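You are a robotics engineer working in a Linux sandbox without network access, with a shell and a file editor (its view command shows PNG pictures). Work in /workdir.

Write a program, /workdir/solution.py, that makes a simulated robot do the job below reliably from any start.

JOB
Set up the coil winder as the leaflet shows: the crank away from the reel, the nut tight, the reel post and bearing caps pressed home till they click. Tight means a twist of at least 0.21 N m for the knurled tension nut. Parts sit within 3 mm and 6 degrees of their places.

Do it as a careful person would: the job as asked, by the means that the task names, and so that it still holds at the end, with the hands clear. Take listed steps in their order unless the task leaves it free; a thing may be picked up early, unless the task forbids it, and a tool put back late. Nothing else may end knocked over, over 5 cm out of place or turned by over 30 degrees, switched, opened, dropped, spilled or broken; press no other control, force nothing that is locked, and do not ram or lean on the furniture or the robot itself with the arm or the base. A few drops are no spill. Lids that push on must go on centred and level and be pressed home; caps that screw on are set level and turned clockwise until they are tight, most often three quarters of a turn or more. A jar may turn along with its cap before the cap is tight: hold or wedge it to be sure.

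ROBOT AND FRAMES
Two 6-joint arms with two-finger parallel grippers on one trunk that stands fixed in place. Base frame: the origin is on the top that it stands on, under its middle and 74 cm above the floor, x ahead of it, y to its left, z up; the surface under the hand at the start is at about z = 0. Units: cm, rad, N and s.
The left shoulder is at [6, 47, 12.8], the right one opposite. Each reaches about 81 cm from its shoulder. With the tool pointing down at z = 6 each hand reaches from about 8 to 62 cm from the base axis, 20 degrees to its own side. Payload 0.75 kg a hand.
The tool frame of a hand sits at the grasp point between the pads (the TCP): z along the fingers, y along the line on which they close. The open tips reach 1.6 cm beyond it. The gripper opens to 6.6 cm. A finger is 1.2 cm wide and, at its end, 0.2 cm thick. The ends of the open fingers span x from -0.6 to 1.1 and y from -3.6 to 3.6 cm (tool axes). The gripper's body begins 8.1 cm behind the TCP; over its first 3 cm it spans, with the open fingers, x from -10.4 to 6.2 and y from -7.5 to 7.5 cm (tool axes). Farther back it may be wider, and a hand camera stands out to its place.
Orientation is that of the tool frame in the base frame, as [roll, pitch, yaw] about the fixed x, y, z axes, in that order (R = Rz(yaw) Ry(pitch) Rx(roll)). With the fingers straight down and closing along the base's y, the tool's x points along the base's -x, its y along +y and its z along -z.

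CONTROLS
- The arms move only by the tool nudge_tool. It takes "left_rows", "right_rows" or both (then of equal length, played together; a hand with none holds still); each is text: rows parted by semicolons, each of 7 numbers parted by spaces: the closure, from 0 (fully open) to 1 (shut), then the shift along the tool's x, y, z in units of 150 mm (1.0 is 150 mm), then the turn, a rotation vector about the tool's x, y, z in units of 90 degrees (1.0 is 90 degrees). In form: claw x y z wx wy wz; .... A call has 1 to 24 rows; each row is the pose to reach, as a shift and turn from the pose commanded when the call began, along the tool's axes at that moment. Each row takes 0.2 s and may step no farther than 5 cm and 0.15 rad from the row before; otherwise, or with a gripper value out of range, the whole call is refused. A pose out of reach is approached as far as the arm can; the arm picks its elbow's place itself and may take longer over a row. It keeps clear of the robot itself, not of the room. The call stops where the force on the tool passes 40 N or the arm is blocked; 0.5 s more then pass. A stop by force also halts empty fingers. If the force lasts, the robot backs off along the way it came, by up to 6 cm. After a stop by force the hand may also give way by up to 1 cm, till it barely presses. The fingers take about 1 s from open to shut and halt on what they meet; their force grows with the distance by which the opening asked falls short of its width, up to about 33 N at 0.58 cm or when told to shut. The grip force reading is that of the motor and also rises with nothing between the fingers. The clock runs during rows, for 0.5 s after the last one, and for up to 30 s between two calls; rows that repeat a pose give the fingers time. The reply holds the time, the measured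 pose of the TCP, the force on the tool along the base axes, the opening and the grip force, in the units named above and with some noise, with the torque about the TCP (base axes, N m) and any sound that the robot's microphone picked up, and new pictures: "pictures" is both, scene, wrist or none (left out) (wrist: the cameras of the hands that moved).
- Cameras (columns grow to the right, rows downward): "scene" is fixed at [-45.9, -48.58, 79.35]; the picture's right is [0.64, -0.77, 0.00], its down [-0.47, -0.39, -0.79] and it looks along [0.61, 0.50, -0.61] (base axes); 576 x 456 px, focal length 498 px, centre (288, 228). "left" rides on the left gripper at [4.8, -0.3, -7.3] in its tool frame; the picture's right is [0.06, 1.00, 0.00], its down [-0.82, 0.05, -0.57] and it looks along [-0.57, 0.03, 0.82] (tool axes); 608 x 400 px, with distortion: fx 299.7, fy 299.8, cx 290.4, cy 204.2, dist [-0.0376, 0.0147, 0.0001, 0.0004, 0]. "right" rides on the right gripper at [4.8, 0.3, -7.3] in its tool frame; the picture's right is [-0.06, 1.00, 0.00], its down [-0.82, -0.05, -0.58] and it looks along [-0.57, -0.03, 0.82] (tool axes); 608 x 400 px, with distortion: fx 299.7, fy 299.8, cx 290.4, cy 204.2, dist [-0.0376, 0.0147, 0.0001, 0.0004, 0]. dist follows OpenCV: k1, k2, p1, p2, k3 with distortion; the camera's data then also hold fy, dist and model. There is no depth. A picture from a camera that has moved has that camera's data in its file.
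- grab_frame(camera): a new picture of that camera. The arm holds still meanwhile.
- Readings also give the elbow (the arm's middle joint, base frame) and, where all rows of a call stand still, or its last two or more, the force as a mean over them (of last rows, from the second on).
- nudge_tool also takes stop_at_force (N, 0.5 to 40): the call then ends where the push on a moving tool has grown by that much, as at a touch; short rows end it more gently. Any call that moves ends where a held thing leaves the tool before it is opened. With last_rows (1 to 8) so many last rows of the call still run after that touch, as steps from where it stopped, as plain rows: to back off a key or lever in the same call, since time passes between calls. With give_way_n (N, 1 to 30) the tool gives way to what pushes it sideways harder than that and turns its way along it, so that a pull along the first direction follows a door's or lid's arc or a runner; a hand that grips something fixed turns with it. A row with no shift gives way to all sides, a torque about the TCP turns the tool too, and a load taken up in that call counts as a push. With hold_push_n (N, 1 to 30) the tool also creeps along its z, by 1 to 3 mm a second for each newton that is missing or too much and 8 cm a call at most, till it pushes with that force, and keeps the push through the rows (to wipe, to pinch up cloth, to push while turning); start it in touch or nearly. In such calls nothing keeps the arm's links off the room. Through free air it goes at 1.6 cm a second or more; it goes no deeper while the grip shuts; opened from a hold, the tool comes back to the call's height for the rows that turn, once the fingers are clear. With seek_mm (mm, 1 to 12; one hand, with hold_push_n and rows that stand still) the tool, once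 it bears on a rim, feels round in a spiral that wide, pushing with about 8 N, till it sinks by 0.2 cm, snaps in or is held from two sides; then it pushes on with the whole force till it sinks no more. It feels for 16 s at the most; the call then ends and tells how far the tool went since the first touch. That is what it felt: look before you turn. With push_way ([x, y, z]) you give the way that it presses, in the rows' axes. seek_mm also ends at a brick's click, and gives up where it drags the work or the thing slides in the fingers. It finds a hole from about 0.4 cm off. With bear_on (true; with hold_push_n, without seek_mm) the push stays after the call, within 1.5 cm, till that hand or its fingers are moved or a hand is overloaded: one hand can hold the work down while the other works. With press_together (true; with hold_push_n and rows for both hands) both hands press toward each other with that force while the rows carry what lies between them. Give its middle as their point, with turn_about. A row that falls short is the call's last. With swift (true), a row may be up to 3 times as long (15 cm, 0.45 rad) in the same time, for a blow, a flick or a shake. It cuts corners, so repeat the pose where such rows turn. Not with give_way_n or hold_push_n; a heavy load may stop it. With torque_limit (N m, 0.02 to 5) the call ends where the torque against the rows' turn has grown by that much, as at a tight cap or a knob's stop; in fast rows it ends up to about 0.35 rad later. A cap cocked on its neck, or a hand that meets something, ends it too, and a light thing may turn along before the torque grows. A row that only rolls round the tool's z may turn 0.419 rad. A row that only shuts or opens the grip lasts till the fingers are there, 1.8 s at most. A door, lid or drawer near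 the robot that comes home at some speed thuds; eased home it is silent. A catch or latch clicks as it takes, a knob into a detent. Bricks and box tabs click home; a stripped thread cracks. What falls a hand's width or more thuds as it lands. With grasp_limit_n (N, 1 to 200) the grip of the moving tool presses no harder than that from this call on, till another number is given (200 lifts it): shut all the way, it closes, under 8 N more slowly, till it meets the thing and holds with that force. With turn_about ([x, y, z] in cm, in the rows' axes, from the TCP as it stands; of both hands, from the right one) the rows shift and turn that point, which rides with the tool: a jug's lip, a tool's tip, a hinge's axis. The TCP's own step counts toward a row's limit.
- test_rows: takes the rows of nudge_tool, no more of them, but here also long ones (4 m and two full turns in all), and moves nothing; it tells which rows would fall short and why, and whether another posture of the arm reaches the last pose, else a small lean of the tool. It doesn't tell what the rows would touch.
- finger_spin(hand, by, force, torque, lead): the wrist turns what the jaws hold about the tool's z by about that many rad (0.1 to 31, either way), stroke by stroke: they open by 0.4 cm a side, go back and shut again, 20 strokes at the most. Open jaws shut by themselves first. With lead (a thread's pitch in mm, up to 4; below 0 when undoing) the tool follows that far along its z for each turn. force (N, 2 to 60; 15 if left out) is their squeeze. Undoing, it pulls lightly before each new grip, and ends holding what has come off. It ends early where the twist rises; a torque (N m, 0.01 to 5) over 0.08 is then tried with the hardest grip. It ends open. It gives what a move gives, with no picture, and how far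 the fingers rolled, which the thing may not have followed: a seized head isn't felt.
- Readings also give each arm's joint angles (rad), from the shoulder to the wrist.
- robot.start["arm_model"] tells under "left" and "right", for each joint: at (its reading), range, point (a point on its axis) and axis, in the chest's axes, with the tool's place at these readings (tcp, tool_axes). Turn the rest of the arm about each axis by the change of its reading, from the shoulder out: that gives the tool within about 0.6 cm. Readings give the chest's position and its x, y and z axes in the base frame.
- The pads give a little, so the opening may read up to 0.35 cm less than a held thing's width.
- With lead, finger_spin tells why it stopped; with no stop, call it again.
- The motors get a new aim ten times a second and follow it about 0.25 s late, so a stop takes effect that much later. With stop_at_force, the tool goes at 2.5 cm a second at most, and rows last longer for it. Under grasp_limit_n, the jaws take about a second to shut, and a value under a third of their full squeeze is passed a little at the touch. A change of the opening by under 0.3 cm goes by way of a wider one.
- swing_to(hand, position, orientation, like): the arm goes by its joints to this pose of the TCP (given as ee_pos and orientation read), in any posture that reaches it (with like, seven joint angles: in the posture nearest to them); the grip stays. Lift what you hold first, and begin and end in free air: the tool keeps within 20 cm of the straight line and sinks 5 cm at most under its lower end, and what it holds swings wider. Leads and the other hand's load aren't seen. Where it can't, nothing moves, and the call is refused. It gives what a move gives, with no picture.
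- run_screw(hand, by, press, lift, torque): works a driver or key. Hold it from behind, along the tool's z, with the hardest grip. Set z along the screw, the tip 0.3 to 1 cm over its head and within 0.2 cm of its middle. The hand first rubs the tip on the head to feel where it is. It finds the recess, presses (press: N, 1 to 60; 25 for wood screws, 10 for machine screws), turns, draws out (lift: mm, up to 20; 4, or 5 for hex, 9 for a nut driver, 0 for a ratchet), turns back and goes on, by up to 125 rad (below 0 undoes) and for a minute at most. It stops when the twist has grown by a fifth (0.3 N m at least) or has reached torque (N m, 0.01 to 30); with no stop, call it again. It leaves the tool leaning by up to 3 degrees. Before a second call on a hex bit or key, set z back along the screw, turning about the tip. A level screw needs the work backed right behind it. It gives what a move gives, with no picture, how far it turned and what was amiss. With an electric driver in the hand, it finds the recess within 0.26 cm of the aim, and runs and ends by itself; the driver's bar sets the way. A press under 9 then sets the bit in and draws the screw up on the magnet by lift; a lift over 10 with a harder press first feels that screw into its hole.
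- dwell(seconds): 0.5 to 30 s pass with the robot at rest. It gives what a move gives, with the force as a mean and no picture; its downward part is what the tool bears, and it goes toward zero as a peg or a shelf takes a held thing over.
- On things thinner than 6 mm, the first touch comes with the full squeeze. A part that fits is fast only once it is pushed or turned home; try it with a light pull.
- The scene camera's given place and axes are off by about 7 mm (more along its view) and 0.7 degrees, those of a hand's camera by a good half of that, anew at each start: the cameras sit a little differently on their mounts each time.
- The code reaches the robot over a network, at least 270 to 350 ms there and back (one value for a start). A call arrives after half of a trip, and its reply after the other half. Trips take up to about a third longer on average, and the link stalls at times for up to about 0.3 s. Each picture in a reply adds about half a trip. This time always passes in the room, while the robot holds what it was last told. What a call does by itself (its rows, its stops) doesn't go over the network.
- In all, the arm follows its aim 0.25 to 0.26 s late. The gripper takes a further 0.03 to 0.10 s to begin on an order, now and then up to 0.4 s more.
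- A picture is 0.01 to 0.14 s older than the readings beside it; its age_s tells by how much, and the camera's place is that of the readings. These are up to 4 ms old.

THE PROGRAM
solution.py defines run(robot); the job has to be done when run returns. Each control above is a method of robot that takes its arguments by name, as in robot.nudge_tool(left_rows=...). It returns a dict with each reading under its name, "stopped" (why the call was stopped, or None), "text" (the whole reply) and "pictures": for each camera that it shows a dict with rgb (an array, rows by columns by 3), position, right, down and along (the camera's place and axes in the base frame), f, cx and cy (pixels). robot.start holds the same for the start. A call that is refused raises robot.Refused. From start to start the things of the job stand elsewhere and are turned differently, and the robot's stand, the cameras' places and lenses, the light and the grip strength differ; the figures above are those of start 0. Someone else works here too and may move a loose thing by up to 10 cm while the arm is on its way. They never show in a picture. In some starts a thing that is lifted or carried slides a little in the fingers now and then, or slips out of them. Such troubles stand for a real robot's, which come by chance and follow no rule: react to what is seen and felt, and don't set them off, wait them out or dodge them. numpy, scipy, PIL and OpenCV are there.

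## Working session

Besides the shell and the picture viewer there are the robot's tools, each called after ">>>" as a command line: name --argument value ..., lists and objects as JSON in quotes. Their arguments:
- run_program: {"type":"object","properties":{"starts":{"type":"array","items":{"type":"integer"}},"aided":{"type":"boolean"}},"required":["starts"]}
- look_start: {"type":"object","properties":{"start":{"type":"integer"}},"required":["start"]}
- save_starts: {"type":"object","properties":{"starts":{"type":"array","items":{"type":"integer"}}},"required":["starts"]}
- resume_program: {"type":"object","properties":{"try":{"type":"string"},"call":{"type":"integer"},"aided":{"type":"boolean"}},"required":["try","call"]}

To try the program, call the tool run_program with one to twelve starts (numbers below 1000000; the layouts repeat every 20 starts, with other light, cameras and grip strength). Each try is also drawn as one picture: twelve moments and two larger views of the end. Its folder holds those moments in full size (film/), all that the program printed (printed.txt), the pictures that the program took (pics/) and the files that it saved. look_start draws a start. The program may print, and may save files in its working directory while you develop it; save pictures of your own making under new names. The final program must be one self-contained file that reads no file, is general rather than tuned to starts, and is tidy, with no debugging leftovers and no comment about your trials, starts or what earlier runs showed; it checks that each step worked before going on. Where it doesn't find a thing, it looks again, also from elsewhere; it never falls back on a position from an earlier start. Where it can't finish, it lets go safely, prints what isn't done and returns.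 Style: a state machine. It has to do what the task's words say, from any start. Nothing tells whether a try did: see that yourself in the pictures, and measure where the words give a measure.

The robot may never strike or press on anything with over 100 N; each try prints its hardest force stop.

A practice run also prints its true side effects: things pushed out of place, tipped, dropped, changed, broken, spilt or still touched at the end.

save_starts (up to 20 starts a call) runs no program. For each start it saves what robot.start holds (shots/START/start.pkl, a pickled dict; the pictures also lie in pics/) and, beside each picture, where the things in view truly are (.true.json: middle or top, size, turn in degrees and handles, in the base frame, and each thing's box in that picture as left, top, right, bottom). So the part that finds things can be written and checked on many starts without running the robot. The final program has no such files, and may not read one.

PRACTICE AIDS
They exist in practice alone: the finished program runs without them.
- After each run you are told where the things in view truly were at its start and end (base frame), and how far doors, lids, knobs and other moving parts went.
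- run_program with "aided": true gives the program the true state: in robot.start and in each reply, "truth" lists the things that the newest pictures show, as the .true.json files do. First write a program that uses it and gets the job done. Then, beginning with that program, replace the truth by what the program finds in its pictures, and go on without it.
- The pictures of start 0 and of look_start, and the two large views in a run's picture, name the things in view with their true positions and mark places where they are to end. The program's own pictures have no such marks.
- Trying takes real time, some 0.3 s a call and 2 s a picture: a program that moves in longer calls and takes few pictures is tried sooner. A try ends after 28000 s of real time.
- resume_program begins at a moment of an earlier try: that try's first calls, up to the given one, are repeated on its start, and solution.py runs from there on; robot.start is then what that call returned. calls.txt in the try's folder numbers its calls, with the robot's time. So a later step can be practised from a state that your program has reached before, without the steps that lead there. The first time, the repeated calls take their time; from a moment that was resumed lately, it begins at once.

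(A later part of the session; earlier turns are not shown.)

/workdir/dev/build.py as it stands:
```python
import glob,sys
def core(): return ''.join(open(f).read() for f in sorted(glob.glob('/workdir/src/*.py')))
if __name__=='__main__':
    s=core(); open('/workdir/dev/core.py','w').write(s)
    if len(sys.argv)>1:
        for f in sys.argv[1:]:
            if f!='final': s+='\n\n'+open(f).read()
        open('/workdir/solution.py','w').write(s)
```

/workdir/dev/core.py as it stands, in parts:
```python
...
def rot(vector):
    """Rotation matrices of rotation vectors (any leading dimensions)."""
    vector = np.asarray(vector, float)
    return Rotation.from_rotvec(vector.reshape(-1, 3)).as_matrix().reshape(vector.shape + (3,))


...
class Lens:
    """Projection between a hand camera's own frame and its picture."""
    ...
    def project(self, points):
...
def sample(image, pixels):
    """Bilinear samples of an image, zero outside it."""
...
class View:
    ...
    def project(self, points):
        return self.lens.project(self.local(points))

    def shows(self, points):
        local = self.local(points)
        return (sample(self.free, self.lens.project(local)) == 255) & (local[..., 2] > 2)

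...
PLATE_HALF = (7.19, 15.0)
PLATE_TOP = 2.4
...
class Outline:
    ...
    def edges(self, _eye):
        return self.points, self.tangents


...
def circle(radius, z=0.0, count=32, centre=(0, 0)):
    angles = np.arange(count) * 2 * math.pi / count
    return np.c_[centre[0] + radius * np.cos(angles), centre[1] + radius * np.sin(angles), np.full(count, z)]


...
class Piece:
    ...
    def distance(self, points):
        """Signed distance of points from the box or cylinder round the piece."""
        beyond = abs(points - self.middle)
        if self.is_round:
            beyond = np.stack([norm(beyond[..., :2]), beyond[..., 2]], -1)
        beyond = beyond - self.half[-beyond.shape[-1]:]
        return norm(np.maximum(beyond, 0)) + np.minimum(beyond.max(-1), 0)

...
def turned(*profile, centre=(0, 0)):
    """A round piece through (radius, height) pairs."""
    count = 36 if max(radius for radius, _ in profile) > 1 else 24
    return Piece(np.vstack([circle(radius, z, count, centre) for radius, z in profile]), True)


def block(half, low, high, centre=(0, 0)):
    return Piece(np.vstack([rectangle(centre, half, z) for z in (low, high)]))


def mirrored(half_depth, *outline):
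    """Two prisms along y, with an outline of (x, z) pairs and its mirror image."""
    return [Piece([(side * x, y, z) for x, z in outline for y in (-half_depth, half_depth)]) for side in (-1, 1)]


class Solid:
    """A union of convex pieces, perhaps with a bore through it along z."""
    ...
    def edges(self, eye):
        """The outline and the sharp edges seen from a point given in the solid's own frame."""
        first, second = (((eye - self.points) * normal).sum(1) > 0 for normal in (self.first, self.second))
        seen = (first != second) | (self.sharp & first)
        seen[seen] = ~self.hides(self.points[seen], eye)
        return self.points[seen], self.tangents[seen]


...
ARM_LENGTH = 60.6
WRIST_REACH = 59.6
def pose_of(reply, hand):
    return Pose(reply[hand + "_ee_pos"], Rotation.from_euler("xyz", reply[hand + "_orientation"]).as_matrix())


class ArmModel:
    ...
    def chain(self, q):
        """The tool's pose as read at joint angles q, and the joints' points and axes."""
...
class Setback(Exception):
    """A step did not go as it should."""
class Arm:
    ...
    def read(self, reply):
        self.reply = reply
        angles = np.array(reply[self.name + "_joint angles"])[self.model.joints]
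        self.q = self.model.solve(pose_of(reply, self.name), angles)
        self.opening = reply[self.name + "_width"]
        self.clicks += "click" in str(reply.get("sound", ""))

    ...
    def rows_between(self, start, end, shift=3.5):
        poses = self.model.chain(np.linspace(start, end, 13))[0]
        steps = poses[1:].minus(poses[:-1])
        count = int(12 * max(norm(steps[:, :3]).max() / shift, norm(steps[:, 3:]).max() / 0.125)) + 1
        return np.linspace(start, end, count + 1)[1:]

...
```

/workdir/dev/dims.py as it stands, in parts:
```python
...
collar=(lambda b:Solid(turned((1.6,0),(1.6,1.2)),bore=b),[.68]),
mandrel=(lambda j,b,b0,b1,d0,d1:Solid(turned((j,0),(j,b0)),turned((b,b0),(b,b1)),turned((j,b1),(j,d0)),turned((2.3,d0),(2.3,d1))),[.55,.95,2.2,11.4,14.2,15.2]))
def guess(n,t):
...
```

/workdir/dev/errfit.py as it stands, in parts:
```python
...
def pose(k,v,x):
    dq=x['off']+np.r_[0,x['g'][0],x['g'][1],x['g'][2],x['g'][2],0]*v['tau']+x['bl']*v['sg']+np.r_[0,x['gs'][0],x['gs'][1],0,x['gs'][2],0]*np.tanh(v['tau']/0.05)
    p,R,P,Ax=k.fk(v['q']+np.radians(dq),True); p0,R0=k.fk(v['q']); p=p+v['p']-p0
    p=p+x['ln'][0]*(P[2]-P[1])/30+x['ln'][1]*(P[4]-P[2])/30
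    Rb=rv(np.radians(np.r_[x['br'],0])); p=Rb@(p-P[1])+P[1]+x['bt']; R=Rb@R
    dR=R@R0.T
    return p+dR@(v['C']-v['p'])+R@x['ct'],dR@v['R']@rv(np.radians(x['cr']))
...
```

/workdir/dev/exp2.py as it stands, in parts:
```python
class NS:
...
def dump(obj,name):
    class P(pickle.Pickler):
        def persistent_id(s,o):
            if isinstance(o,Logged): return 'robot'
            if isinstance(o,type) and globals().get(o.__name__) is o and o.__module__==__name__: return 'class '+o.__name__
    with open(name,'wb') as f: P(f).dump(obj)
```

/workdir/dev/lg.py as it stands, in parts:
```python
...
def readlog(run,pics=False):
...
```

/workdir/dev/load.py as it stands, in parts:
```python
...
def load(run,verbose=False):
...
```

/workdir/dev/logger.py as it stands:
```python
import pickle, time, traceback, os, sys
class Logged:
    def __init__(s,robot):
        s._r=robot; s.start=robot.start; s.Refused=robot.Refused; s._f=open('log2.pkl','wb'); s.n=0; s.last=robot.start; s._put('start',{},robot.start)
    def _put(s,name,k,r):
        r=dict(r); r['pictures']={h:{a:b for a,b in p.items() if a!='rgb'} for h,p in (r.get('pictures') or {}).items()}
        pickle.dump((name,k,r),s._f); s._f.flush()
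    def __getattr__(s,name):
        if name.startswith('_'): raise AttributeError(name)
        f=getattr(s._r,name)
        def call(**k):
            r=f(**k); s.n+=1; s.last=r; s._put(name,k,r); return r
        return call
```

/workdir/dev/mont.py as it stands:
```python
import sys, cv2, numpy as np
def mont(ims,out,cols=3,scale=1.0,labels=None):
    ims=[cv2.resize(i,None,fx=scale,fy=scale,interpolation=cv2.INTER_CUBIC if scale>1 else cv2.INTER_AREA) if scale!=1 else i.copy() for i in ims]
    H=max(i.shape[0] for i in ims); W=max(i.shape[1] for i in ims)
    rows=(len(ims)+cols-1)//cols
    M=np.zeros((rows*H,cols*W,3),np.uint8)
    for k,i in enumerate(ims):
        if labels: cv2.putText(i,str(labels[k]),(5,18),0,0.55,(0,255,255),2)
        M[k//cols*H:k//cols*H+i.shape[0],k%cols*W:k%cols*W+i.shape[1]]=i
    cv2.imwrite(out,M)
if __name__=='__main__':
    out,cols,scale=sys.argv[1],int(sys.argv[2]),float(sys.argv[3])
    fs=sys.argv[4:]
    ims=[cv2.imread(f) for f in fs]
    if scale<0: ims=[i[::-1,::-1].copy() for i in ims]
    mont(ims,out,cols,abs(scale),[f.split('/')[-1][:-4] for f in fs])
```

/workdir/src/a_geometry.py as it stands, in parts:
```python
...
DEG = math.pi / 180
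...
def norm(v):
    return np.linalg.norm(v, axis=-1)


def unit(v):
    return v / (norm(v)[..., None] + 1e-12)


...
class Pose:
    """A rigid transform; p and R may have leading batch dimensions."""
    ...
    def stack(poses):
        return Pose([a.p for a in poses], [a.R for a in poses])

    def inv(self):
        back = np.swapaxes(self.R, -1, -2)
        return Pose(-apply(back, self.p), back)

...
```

View /workdir/v/a.png

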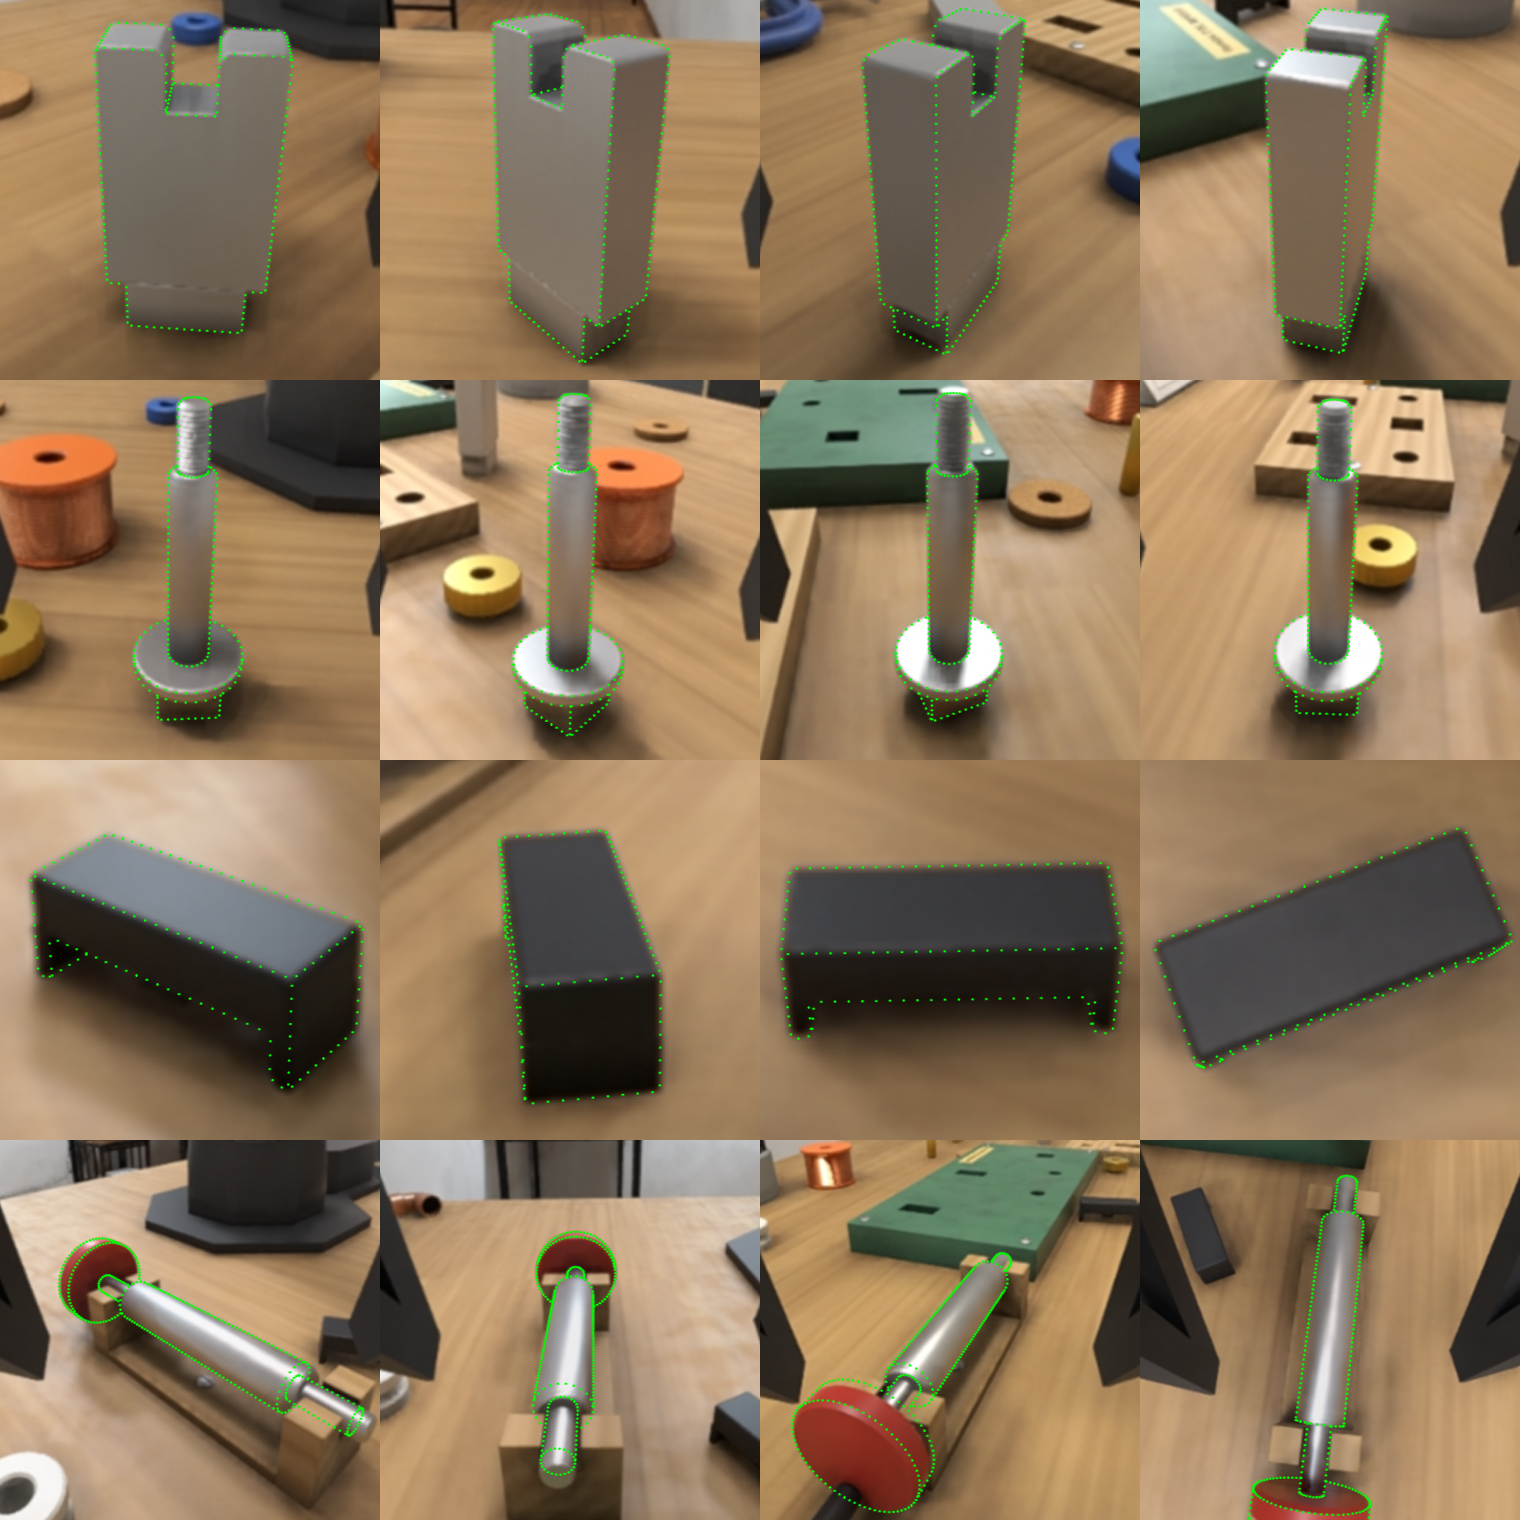

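```bash
cd /workdir && sed -i 's/\[.55,.95,2.2,11.4,14.2,15.2\]/[.5,1.0,2.3,11.8,14.6,15.6]/' dev/dims.py && python3 dev/dims.py mandrel
cat > src/d2_parts.py <<'E'


# ------------------------------------------------------------------------------------ the parts

@dataclass(eq=False)
class Kind:
    """A sort of part. Its frame has the origin under its middle and z up, as when fitted."""
    name: str
    solid: Solid
    period: float = 0.0


PIN = Kind("guide pin", Solid(turned((0.47, 0), (0.6, 0.13), (0.6, 4.47), (0.47, 4.6))))
ROLLER = Kind("guide roller", Solid(turned((1.6, 0), (1.6, 0.6), (1.2, 1)), turned((1.2, 1), (1.6, 1.4), (1.6, 2)), bore=0.64))
POST = Kind("reel post", Solid(block((0.9, 0.9), 0, 1.4), turned((1.6, 1.4), (1.6, 1.8)), turned((0.6, 1.8), (0.6, 7.55), (0.48, 7.67)),
            turned((0.39, 7.67), (0.39, 9.3), (0.3, 9.4))), math.pi / 2)
DISC = Kind("cork brake disc", Solid(turned((2.2, 0), (2.2, 0.8)), bore=0.65))
REEL = Kind("copper wire reel", Solid(turned((2.8, 0), (2.8, 0.3)), turned((2.5, 0.3), (2.5, 3.7)), turned((2.8, 3.7), (2.8, 4)), bore=0.7))
COLLAR = Kind("blue collar", Solid(turned((1.6, 0), (1.6, 1.2)), bore=0.65))
NUT = Kind("knurled tension nut", Solid(turned((1.5, 0), (1.5, 1.4)), bore=0.47))
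UPRIGHT = Kind("winder upright", Solid(block((1.5, 0.8), 0, 1.4), block((2, 0.8), 1.4, 6.4), *mirrored(0.8, (0.54, 6.4), (2, 6.4), (2, 7.7), (1.9, 7.8), (0.73, 7.8), (0.54, 7.61))), math.pi)
MANDREL = Kind("crank mandrel", Solid(turned((0.5, -7), (0.5, -4.7)), turned((1, -4.7), (1, 4.7)), turned((0.5, 4.7), (0.5, 7.6)), turned((2.3, 7.6), (2.3, 8.6)), spacing=0.35))
CAP = Kind("bearing cap", Solid(block((2.4, 0.9), 0.8, 1.8), *mirrored(0.9, (2.06, 0.8), (2.4, 0.8), (2.4, 0), (2.18, 0), (2.06, 0.12))), math.pi)
KINDS = (PIN, ROLLER, POST, DISC, REEL, COLLAR, NUT, UPRIGHT, MANDREL, CAP)
E
python3 - <<'E'
import json,glob,pickle,numpy as np
for s in range(20):
    T={(t['name'],*t['centre']) for t in pickle.load(open(f'shots/{s}/start.pkl','rb')).get('truth',[])} or {(t['name'],*t['centre']) for f in glob.glob(f'shots/{s}/pics/*.true.json') for t in (lambda j: j if isinstance(j,list) else j['things'])(json.load(open(f)))}
    o='pin roller post disc reel collar nut upright mandrel cap'.split()
    print(s,' '.join(f"{n[:3]}({x:.0f},{y:.0f})" for n,x,y in sorted([(t[0].split()[-1],t[1],t[2]) for t in T if t[0].split()[-1] in o],key=lambda t:o.index(t[0]))))
E
```

```text
mandrel [ 0.49  1.    2.4  11.9  14.59 15.6 ] 0.455 2220 off [0.244 0.18  0.153]
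0 pin(30,6) pin(38,-9) rol(37,-32) rol(33,-2) pos(29,37) dis(3,19) ree(20,31) col(2,34) nut(28,31) upr(19,18) upr(36,4) man(28,-34) cap(21,-28) cap(10,-5)
1 pin(16,0) rol(11,-20) rol(40,-17) pos(36,11) dis(14,-6) ree(30,36) col(48,24) nut(4,34) upr(31,47) man(33,-29) cap(38,-10) cap(22,-44)
2 pin(12,23) pin(12,35) rol(12,-9) rol(22,-30) pos(25,36) dis(18,24) ree(7,8) col(27,46) nut(36,24) upr(44,38) upr(28,56) man(33,-19) cap(37,7) cap(40,-29)
3 pin(37,3) pin(25,16) rol(23,-32) rol(11,-5) pos(18,19) dis(30,42) ree(11,17) col(7,30) nut(50,25) upr(13,4) upr(40,8) man(33,-29) cap(10,-31) cap(38,-6)
4 pin(17,17) pin(16,5) rol(12,-20) rol(36,-50) pos(42,38) dis(19,23) ree(8,33) col(8,21) nut(18,30) upr(27,14) upr(10,14) man(33,-29) cap(26,-22) cap(40,3)
5 pin(14,35) pin(33,39) rol(22,-24) pos(14,9) dis(17,36) ree(40,34) col(7,24) nut(9,18) upr(39,4) upr(36,10) man(33,-29) cap(17,-33) cap(27,-46)
6 pin(36,-18) pin(28,37) rol(8,-5) rol(25,-24) pos(22,15) dis(26,45) ree(22,26) col(40,42) nut(5,22) upr(11,14) upr(35,35) man(33,-29) cap(24,-29) cap(38,-11)
7 pin(35,39) pin(23,35) rol(16,-31) rol(39,-20) pos(38,14) dis(21,18) ree(37,45) col(17,28) nut(23,46) upr(42,27) upr(24,24) man(33,-29) cap(39,-1) cap(39,-12)
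8 pin(15,30) pin(14,15) rol(34,-47) rol(9,-8) pos(37,36) dis(42,28) ree(7,19) col(18,36) nut(24,35) upr(48,23) upr(22,25) man(33,-29) cap(38,-7) cap(46,-30)
9 pin(38,7) rol(13,-26) rol(26,-24) pos(18,32) dis(6,12) ree(8,21) col(20,40) nut(40,18) upr(31,54) upr(19,52) man(33,-19) cap(42,-27) cap(13,-1)
10 pin(7,-2) pin(4,30) rol(37,-15) rol(24,-52) pos(22,44) dis(13,-2) ree(25,34) col(9,33) nut(38,45) upr(22,21) upr(13,17) man(33,-29) cap(12,-13) cap(42,-36)
11 pin(36,46) pin(30,31) rol(37,-10) rol(39,-17) pos(38,38) dis(40,-1) ree(38,13) nut(17,28) upr(41,5) upr(12,-11) man(33,-29) cap(23,-49)
12 pin(8,31) pin(7,13) rol(7,-24) rol(14,-3) pos(42,49) dis(40,19) ree(25,28) col(23,36) nut(50,36) upr(14,12) upr(21,42) man(33,-19) cap(9,-17) cap(43,-20)
13 pin(22,19) pin(44,30) rol(16,-13) rol(34,-39) pos(16,22) dis(18,30) ree(24,40) col(40,45) nut(30,49) upr(40,9) upr(41,15) man(33,-24) cap(16,-29) cap(22,-18)
14 pin(8,9) pin(10,20) rol(24,-34) rol(15,-36) pos(23,28) dis(42,1) ree(39,39) col(18,28) nut(19,46) upr(17,22) upr(13,15) man(33,-29) cap(10,-10)
15 pin(38,37) pin(38,12) rol(40,-16) rol(22,-22) pos(36,-10) dis(29,36) ree(20,24) nut(22,36) upr(2,34) upr(11,3) man(33,-29) cap(16,-4) cap(5,-22)
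16 pin(20,48) pin(37,-12) rol(44,-36) rol(22,-40) pos(20,38) dis(22,17) ree(18,30) col(28,43) nut(38,-0) upr(43,38) upr(13,20) man(33,-29) cap(39,-6) cap(7,-26)
17 pin(14,28) rol(11,-23) rol(36,-14) pos(42,-4) dis(9,-3) ree(24,31) col(33,41) nut(40,10) upr(13,18) upr(38,-1) man(33,-29) cap(33,-46) cap(24,-36)
18 pin(43,30) pin(29,35) rol(26,-32) rol(42,-46) pos(40,40) dis(4,15) ree(38,12) col(7,23) nut(44,23) upr(13,-1) upr(17,16) man(33,-29) cap(13,-10) cap(24,-44)
19 pin(46,26) pin(11,17) rol(2,-20) rol(10,-14) pos(34,9) dis(8,-7) ree(24,39) col(14,35) nut(2,26) upr(5,16) upr(34,-5) man(28,-29) cap(8,5) cap(33,-12)
```

```bash
cd /workdir && python3 - <<'E'
import sys; sys.path.insert(0,'dev')
from lg import *
ims=[]
for s in(3,):
  L=readlog(f'007_start{s}',True); G=[l[2] for l in L if l[0]=='grab_frame']
  for r,ax in((G[0],0),(G[2],1),(G[4],0)):
    p=r['pictures']['left']; lens=Lens(p); C=Pose(p['position'],np.array([p['right'],p['down'],p['along']]).T)
    i=[k for k,l in enumerate(L) if l[2] is r][0]; T=pose_of(L[i-1][2],'right')
    u,w=np.meshgrid(np.arange(-14,14,1/22),np.arange(-26,6,1/22)); P=np.zeros(u.shape+(3,)); P[...,ax]=u; P[...,2]=w
    im=sample(np.ascontiguousarray(p['rgb']),lens.project(C.inv()(T(P))))[...,::-1]; im=(255*(im/255)**.55).astype(np.uint8)
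    im[::44]=(0,255,0); im[:,::44]=(0,255,0); im[26*22]=(0,0,255); im[:,14*22]=(0,0,255); ims.append(im)
mont(ims,'v/a.png',3)
E
```

```text
(no output)
```

View /workdir/v/a.png

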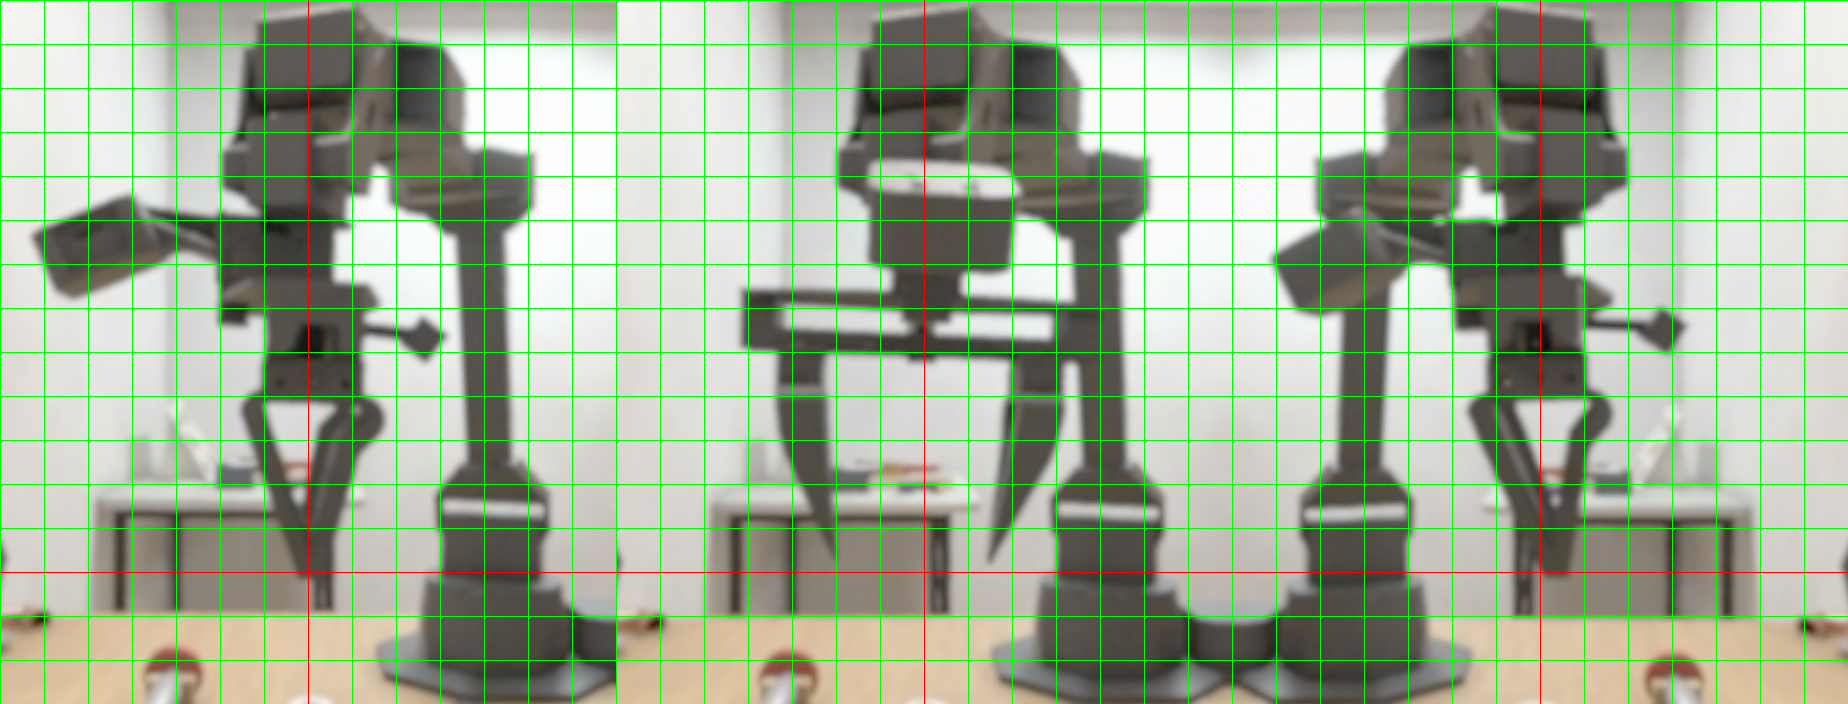

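```bash
cd /workdir && python3 dev/build.py && cat > dev/mk.py <<'E'
from load import *
import pickle
for s in(20,22,25,8,30,33,37,39): pickle.dump(load(f'006_start{s}'),open(f'/workdir/dev/d{s}.pkl','wb'))
E
(cd dev; python3 mk.py >/dev/null); python3 - <<'E'
import sys; sys.path.insert(0,'dev')
from load import *
ims=[];ims2=[]
for s in(20,22,25,8,30,33,37,39):
    d=pickle.load(open(f'dev/d{s}.pkl','rb')); 
    def ortho(P):
        acc=[]
        for v in d.V:
            w=v.shows(P)*(unit(v.pose.p-P)[...,2]/norm(v.pose.p-P))**10; acc.append((w[...,None]*sample(v.image,v.project(P)),w))
            if len(acc)>1: acc=[(acc[0][0]+acc[1][0],acc[0][1]+acc[1][1])]
        return (acc[0][0]/(acc[0][1][...,None]+1e-40)).astype(np.uint8)[...,::-1].copy()
    x,y=np.meshgrid(np.arange(-2,18,1/11),np.arange(34,14,-1/11)); im=ortho(d.plate.pose(np.stack([x,y,0*x-0.6],-1))); im[::22,::2]=255; im[::2,::22]=255; ims.append(im)
    x,y=np.meshgrid(np.arange(-4,16,1/11),np.arange(-16,-36,-1/11)); im=ortho(d.plate.pose(np.stack([x,y,0*x+0.8],-1))); im[::22,::2]=255; im[::2,::22]=255; ims2.append(im)
    print(s,d.plate.pose.p,round(d.plate.pose.yaw/DEG,2),[(t['name'],(np.array(t['centre'])-d.plate.pose.p).round(1)[:2].tolist(),t['yaw'],t['size']) for t in d.T if t['name'] in('leaflet','crank mandrel')])
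    if s in(20,37):
        x,y=np.meshgrid(np.arange(70,-15,-1/6),np.arange(75,-71,-1/6),indexing='ij'); im=ortho(np.stack([x,y,0*x],-1)); im[::60,::3]=255; im[::3,30::60]=255; cv2.imwrite(f'v/o{s}.png',im)
mont(ims+ims2,'v/a.png',8); a=cv2.imread('v/a.png'); b=np.hstack([cv2.imread(f'v/o{s}.png') for s in(20,37)]); cv2.imwrite('v/a.png',np.vstack([a[:,:b.shape[1]],b]))
E
```

```text
20 [22.197 -6.788  2.4  ] 0.42 [('crank mandrel', [5.9, -27.3], -90.0, [17.4, 4.6, 4.6]), ('leaflet', [30.3, -0.6], -96.0, [42.0, 19.3, 26.5])]
22 [27.025  7.998  2.4  ] -0.53 [('crank mandrel', [6.1, -27.1], -90.0, [17.4, 4.6, 4.6]), ('leaflet', [30.4, -0.1], -106.0, [42.0, 19.3, 26.5])]
25 [26.891 -1.689  2.4  ] 0.62 [('crank mandrel', [6.2, -27.4], -90.0, [17.4, 4.6, 4.6]), ('leaflet', [29.4, -3.5], -79.0, [42.0, 19.3, 26.5])]
8 [27.096 -2.263  2.4  ] -0.21 [('crank mandrel', [6.0, -26.8], -90.0, [17.4, 4.6, 4.6]), ('leaflet', [26.3, 0.3], -90.0, [42.0, 19.3, 26.5])]
30 [26.749 -2.311  2.4  ] -0.3 [('crank mandrel', [6.4, -26.8], -90.0, [17.4, 4.6, 4.6]), ('leaflet', [26.2, -1.5], -87.0, [42.0, 19.3, 26.5])]
33 [27.761  2.565  2.4  ] -0.66 [('crank mandrel', [5.3, -26.7], -90.0, [17.4, 4.6, 4.6]), ('leaflet', [28.2, 0.3], -90.0, [42.0, 19.3, 26.5])]
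37 [27.081 -1.581  2.4  ] 0.35 [('crank mandrel', [6.0, -27.5], -90.0, [17.4, 4.6, 4.6]), ('leaflet', [29.7, -3.6], -84.0, [42.0, 19.3, 26.5])]
39 [22.665 -2.421  2.4  ] -0.83 [('crank mandrel', [5.4, -26.7], -90.0, [17.4, 4.6, 4.6]), ('leaflet', [25.9, 2.1], -89.0, [42.0, 19.3, 26.5])]
```

View /workdir/v/a.png

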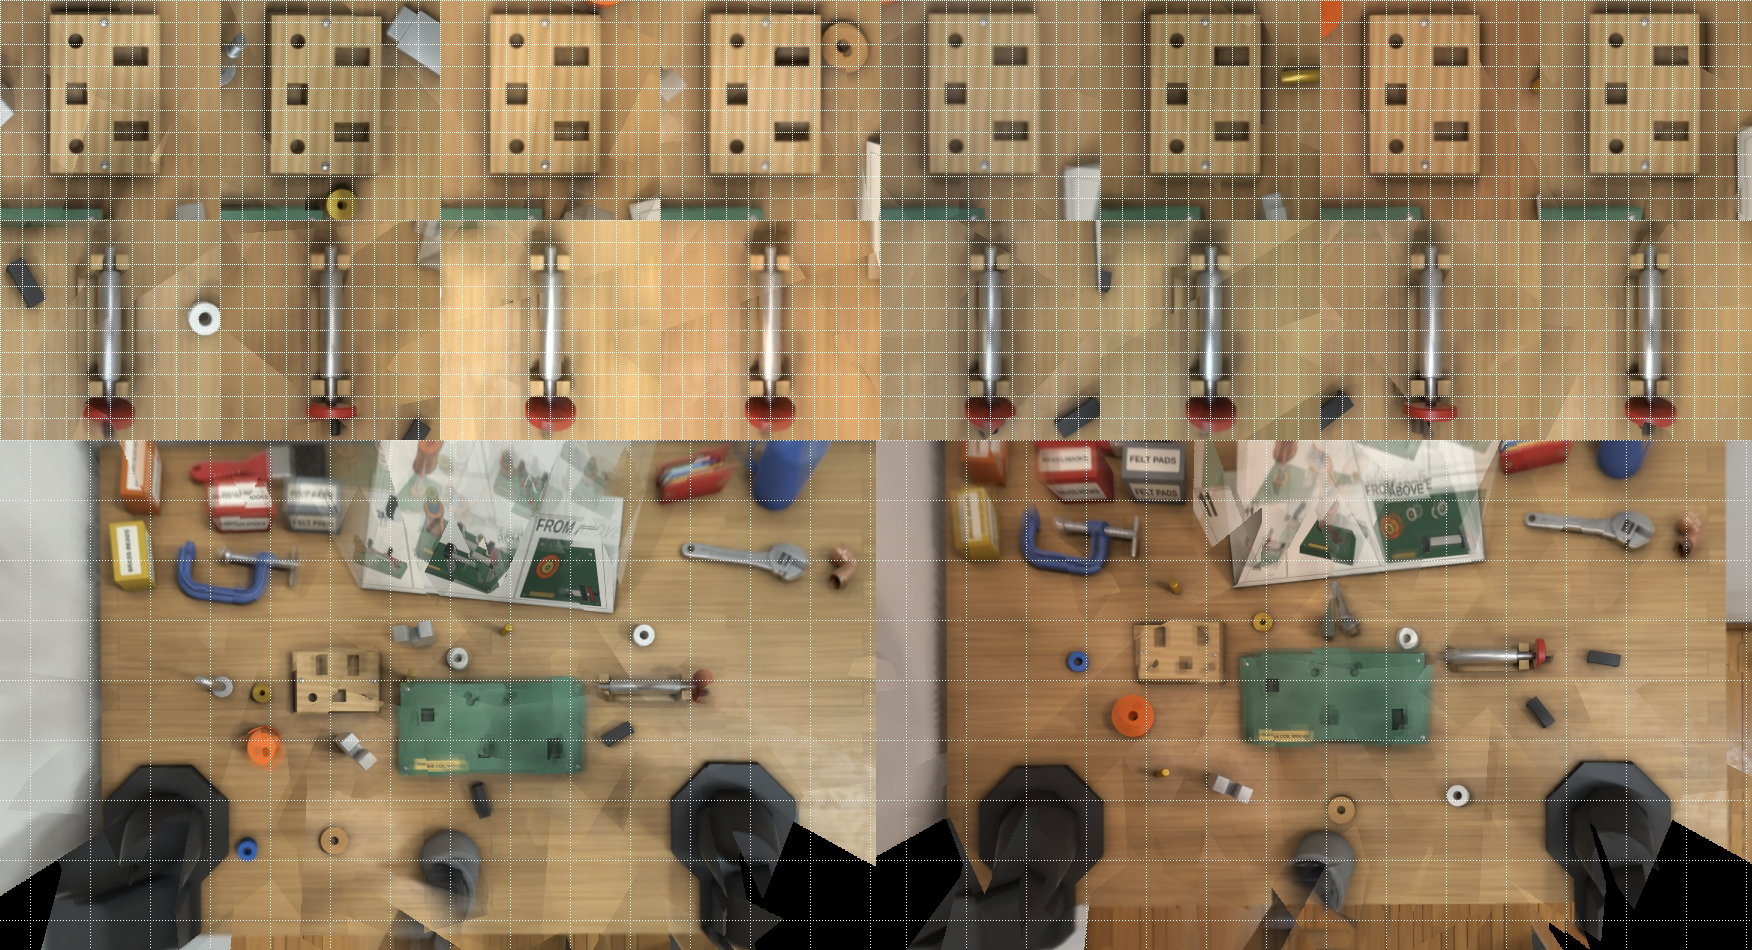

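```bash
cd /workdir && python3 - <<'E'
import json,numpy as np
j=json.load(open('start0/pics/000_scene.json')); p=np.array(j['position']); R=np.array([j['right'],j['down'],j['along']]).T
for px in[(243,345),(243,325),(240,303),(125,100),(110,0)]:
    r=R@[(px[0]-288)/498,(px[1]-228)/498,1]; print(px,(p-r*p[1]/r[1]).round(1))
E
cat > dev/build.py <<'E'
import glob,sys,re
def core(): return ''.join(open(f).read() for f in sorted(glob.glob('/workdir/src/*.py')))
STUB='\n\ndef note(*a,**k): pass\ndef show(*a,**k): pass\ndef checkpoint(*a,**k): pass\n'
if __name__=='__main__':
    s=core(); open('/workdir/dev/core.py','w').write(s+STUB)
    if sys.argv[1:]==['final']:
        open('/workdir/solution.py','w').write(''.join(l for l in s.splitlines(True) if not l.rstrip().endswith('#dev')))
    elif len(sys.argv)>1:
        open('/workdir/solution.py','w').write(s+STUB+''.join('\n\n'+open(f).read() for f in sys.argv[1:]))
E
cat >> dev/logger.py <<'E'
_R=[None]
np.set_printoptions(precision=2,suppress=True,linewidth=250)
def note(*a):
    r=_R[0]
    with open('notes.txt','a') as f: print(r.n,f"{r.last['t']:.0f}s",*[f'{x:.2f}' if isinstance(x,float) else x for x in a],file=f)
def show(tag,view,*items):
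    os.makedirs('dbg',exist_ok=True); im=cv2.resize(np.ascontiguousarray(view.image[...,::-1]),None,fx=2,fy=2,interpolation=cv2.INTER_CUBIC)
    for (shape,pose),col in zip(items,itertools.cycle([(0,255,0),(255,0,255),(0,255,255),(255,255,0)])):
        pts=pose(shape.edges(pose.inv()(view.pose.p))[0]); pts=pts[view.shows(pts)]
        for p in view.project(pts)*2+0.5: cv2.circle(im,(int(p[0]*8),int(p[1]*8)),6,col,-1,cv2.LINE_AA,3)
    cv2.imwrite(f"dbg/{_R[0].n:04d}_{tag.replace(' ','_')}.jpg",im[::-1,::-1],[cv2.IMWRITE_JPEG_QUALITY,90])
E
sed -i "s/s._r=robot; s.start/_R[0]=s; s._r=robot; s.start/" dev/logger.py
cat > src/d2_parts.py <<'E'


# ------------------------------------------------------------------------------------ the parts

@dataclass(eq=False)
class Kind:
    """A sort of part. Its frame has z along its axis and, but for the mandrel, starts at its foot.

    pinches: where it may be gripped, as (height, direction of the squeeze, width).
    turns:   in how many ways round its axis it fits.
    """
    name: str
    solid: Solid
    pinches: list
    turns: int = 36


PIN = Kind("guide pin", Solid(turned((0.47, 0), (0.6, 0.13), (0.6, 4.47), (0.47, 4.6))), [(3.5, 0, 1.2)])
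ROLLER = Kind("guide roller",
              Solid(turned((1.6, 0), (1.6, 0.6), (1.2, 1)), turned((1.2, 1), (1.6, 1.4), (1.6, 2)), bore=0.64),
              [(0.85, 0, 3.2)])
POST = Kind("reel post",
            Solid(block((0.9, 0.9), 0, 1.4), turned((1.6, 1.4), (1.6, 1.8)),
                  turned((0.6, 1.8), (0.6, 7.55), (0.48, 7.67)), turned((0.39, 7.67), (0.39, 9.3), (0.3, 9.4))),
            [(6.3, angle * DEG, 1.2) for angle in range(0, 90, 10)], 4)
DISC = Kind("cork brake disc", Solid(turned((2.2, 0), (2.2, 0.8)), bore=0.65), [(0.75, 0, 4.4)])
REEL = Kind("copper wire reel",
            Solid(turned((2.8, 0), (2.8, 0.3)), turned((2.5, 0.3), (2.5, 3.7)), turned((2.8, 3.7), (2.8, 4)), bore=0.7),
            [(3.3, 0, 5.6)])
COLLAR = Kind("blue collar", Solid(turned((1.6, 0), (1.6, 1.2)), bore=0.65), [(0.8, 0, 3.2)])
NUT = Kind("knurled tension nut", Solid(turned((1.5, 0), (1.5, 1.4)), bore=0.47), [(0.9, 0, 3.0)])
UPRIGHT = Kind("winder upright",
               Solid(block((1.5, 0.8), 0, 1.4), block((2, 0.8), 1.4, 6.4),
                     *mirrored(0.8, (0.54, 6.4), (2, 6.4), (2, 7.7), (1.9, 7.8), (0.73, 7.8), (0.54, 7.61))),
               [(5.2, 90 * DEG, 1.6), (6.0, 0, 4.0)], 2)
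MANDREL = Kind("crank mandrel",
               Solid(turned((0.5, -7.15), (0.5, -4.75)), turned((1, -4.75), (1, 4.75)),
                     turned((0.5, 4.75), (0.5, 7.45)), turned((2.3, 7.45), (2.3, 8.45)), spacing=0.35),
               [(1.0, 0, 2.0)])
CAP = Kind("bearing cap",
           Solid(block((2.4, 0.9), 0.8, 1.8), *mirrored(0.9, (2.06, 0.8), (2.4, 0.8), (2.4, 0), (2.18, 0), (2.06, 0.12))),
           [(1.35, 90 * DEG, 1.8), (1.0, 0, 4.8)], 2)
KINDS = (PIN, ROLLER, POST, DISC, REEL, COLLAR, NUT, UPRIGHT, MANDREL, CAP)


@dataclass(eq=False)
class Part:
    kind: Kind
    pose: Pose

    @property
    def middle(self):
        return self.pose(self.kind.solid.middle)

    @property
    def corners(self):
        return self.pose(self.kind.solid.corners)

    def hides(self, points, eye):
        inward = self.pose.inv()
        return self.kind.solid.hides(inward(points), inward(eye))
E
cat > src/g_bench.py <<'E'


# ----------------------------------------------------------------------- keeping clear of things

PAD = np.array([0.38, 0.0, 1.0])
PLATE_BODY = block(PLATE_HALF, -PLATE_TOP, 0)
# The empty rack and the mandrel's cradle, in the frame of the plate that they are screwed down with.
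FIXTURES = [block((5.0, 7.3), -PLATE_TOP, -0.5, (7.55, 25.5)), block((1.8, 6.4), -PLATE_TOP, -1.9, (6.0, -25.5)),
            block((1.8, 0.7), -PLATE_TOP, 0.9, (6.0, -19.8)), block((1.8, 0.7), -PLATE_TOP, 0.9, (6.0, -31.2))]
# The robot's camera mast: its foot, and the pole that leans back from it.
MAST = [(turned((5.2, 0), (5.2, 8)), Pose()), (turned((3.6, 0), (3.6, 55)), Pose([0, 0, 6], rot(-22 * DEG * Y)))]
ARM_FOOT = [turned((10.6, 0), (10.6, 2.2)), turned((7.0, 0), (7.0, 17))]


def hand_spheres(opening):
    """Spheres (x, y, z, radius) that cover the hand, with a margin, in the tool's frame."""
    spheres = []
    for back in (0, 0.4, 0.8, 1.3, 1.9, 2.6, 3.4, 4.3, 5.3, 6.6, 8.2):
        spread, radius = min(back, 6.6), 0.06 + 0.07 * back
        for x in np.linspace(-0.15 - 0.39 * spread, 0.92 + 0.28 * spread, 3):
            for y in (radius, 0.2 + 0.42 * spread):
                spheres += [(x, side * (opening / 2 + y), 1.6 - back, radius) for side in (-1, 1)]
    spheres += [(x, y, -9.5, 2.2) for x in (-2.3, 1.2) for y in np.linspace(-6.6, 6.6, 7)]
    spheres += [(x, y, -12.2, 3.2) for x in (-6, -10) for y in (-1, 1)]
    spheres += [(4.8, 0, -7.6, 2.4), (3, 0, -8.5, 1.5), (0, 0, -13, 4.5), (0, 0, -17, 4.8), (0, 0, -20, 4.8)]
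    return np.array(spheres)


def part_spheres(solid):
    points = np.vstack([piece.corners[::3 if piece.is_round else 1] for piece in solid.pieces])
    return np.c_[np.vstack([points, (points + solid.middle) / 2]), np.full(2 * len(points), 0.1)]


def placed(poses, spheres):
    """Centres of spheres as carried by each of the poses."""
    return spheres[:, :3] @ np.swapaxes(poses.R, -1, -2) + poses.p[..., None, :]


class Bench:
    """What is known to be on the bench."""

    def __init__(self, arms):
        self.pose, self.parts = None, []
        self.others = MAST + [(piece, Pose(arm.model.shoulder * [1, 1, 0])) for arm in arms for piece in ARM_FOOT]

    def obstacles(self, skip):
        fixed = [(piece, self.pose) for piece in [PLATE_BODY] + FIXTURES] if self.pose else []
        return self.others + fixed + [(piece, part.pose) for part in self.parts if part not in skip
                                      for piece in part.kind.solid.pieces]

    def gap(self, centres, radii, skip=(), enough=3.0):
        """For each set of spheres its least distance from anything but the bench top, up to `enough`."""
        least = np.where((centres[..., 2] < radii).any(-1), -1.0, enough)
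        low, high = centres.min((0, 1)), centres.max((0, 1))
        for piece, pose in self.obstacles(skip):
            corners, margin = pose(piece.corners), enough + radii.max()
            if (corners.min(0) < high + margin).all() and (corners.max(0) > low - margin).all():
                near = (centres[..., 2] - radii).min(0) < corners[:, 2].max() + enough
                distances = piece.distance(pose.inv()(centres[:, near])) - radii[near]
                least = np.minimum(least, distances.min(-1, initial=enough))
        return least

    def clearance(self, arm, q, spheres, skip=()):
        """The gap round an arm and its hand at each row of joint angles; negative where a row is NaN."""
        result, good = np.full(len(q), -9.0), ~np.isnan(q).any(-1)
        if good.any():
            model = arm.model
            _, joints, axes = model.chain(q[good] + model.errors[:6])
            elbow, wrist = joints[:, 2], joints[:, 4]
            heel = elbow - 5 * unit(np.cross(axes[:, 2], elbow - model.shoulder))
            links = np.stack([heel] + [elbow + (wrist - elbow) * share for share in np.arange(0, 1, 0.17)], 1)
            result[good] = self.gap(np.concatenate([placed(model.tool(q[good]), spheres), links], 1),
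                                    np.r_[spheres[:, 3], 2.2, 5.5, 5, 4.5, 4, 4, 4], skip)
        return result

    def hider(self, subject):
        """A test for which points of `subject` the other things hide from a view."""
        def hidden(points, view):
            eye, inward = view.pose.p, self.pose.inv()
            result = np.any([piece.hides(inward(points + 0.02 * Z), inward(eye))
                             for piece in (PLATE_BODY, FIXTURES[0])], 0)
            rays = unit(points - eye)
            for part in self.parts:
                close = norm(np.cross(rays, part.middle - eye)) < part.kind.solid.radius
                if part is not subject and close.any():
                    result[close] |= part.hides(points[close], eye)
            return result
        return hidden


def raised(arm, q, height, farthest):
    """Joint angles with the hand lifted to a height and drawn in, or pushed out, to suit it."""
    model = arm.model
    tool, points, _ = model.chain(q + model.errors[:6])
    wrist = points[4] - model.shoulder
    rise = wrist[2] + max(0, height - tool.p[2])
    out = np.clip(norm(wrist[:2]), 29, min(farthest, math.sqrt(max((WRIST_REACH - 2) ** 2 - rise ** 2, 900))))
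    bend = math.acos(min(1, math.hypot(out, rise) / ARM_LENGTH))
    shoulder, elbow = np.array([math.atan2(out, rise) - bend - 0.2, 2 * bend + 0.2]) - model.errors[1:3]
    pitch = np.clip(q[[1, 2, 4]].sum() - shoulder - elbow, 0.4, model.limits[4, 1] - 0.1)
    return np.array([q[0], shoulder, elbow, q[3], pitch, q[5]])


def route(bench, arm, goal, spheres, skip=()):
    """Rows of joint angles that take the hand to `goal` clear of everything."""
    start, best = arm.goal, (-np.inf, None)
    ends = bench.clearance(arm, np.array([start, goal]), spheres, skip)
    for height, farthest in [(None, None), (13, 60), (18, 60), (24, 60), (24, 40), (30, 32)]:
        stops = [start, goal] if height is None else [start, raised(arm, start, height, farthest),
                                                      raised(arm, goal, height, farthest), goal]
        fine = np.vstack([arm.rows_between(a, b, 1.5) for a, b in zip(stops, stops[1:])])
        along = np.cumsum(norm(np.diff(fine, axis=0, prepend=[start]) * [40, 40, 30, 20, 20, 4]))
        wanted = np.minimum(1.5, np.minimum(ends[0] + 0.15 * along, ends[1] + 0.15 * (along[-1] - along)) - 0.2)
        spare = (bench.clearance(arm, fine, spheres, skip) - wanted).min()
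        if spare > best[0]:
            best = spare, np.vstack([arm.rows_between(a, b) for a, b in zip(stops, stops[1:])])
        if spare >= 0:
            break
    if best[0] < -1.0:
        raise Setback(f"the {arm.name} arm has no clear way")
    return best[1]
E
```

```text
(243, 345) [-1.4  0.  -1.5]
(243, 325) [-0.9  0.   4.2]
(240, 303) [-1.2  0.  10.6]
(125, 100) [-16.2   0.   56. ]
(110, 0) [-15.5   0.   66.5]
```

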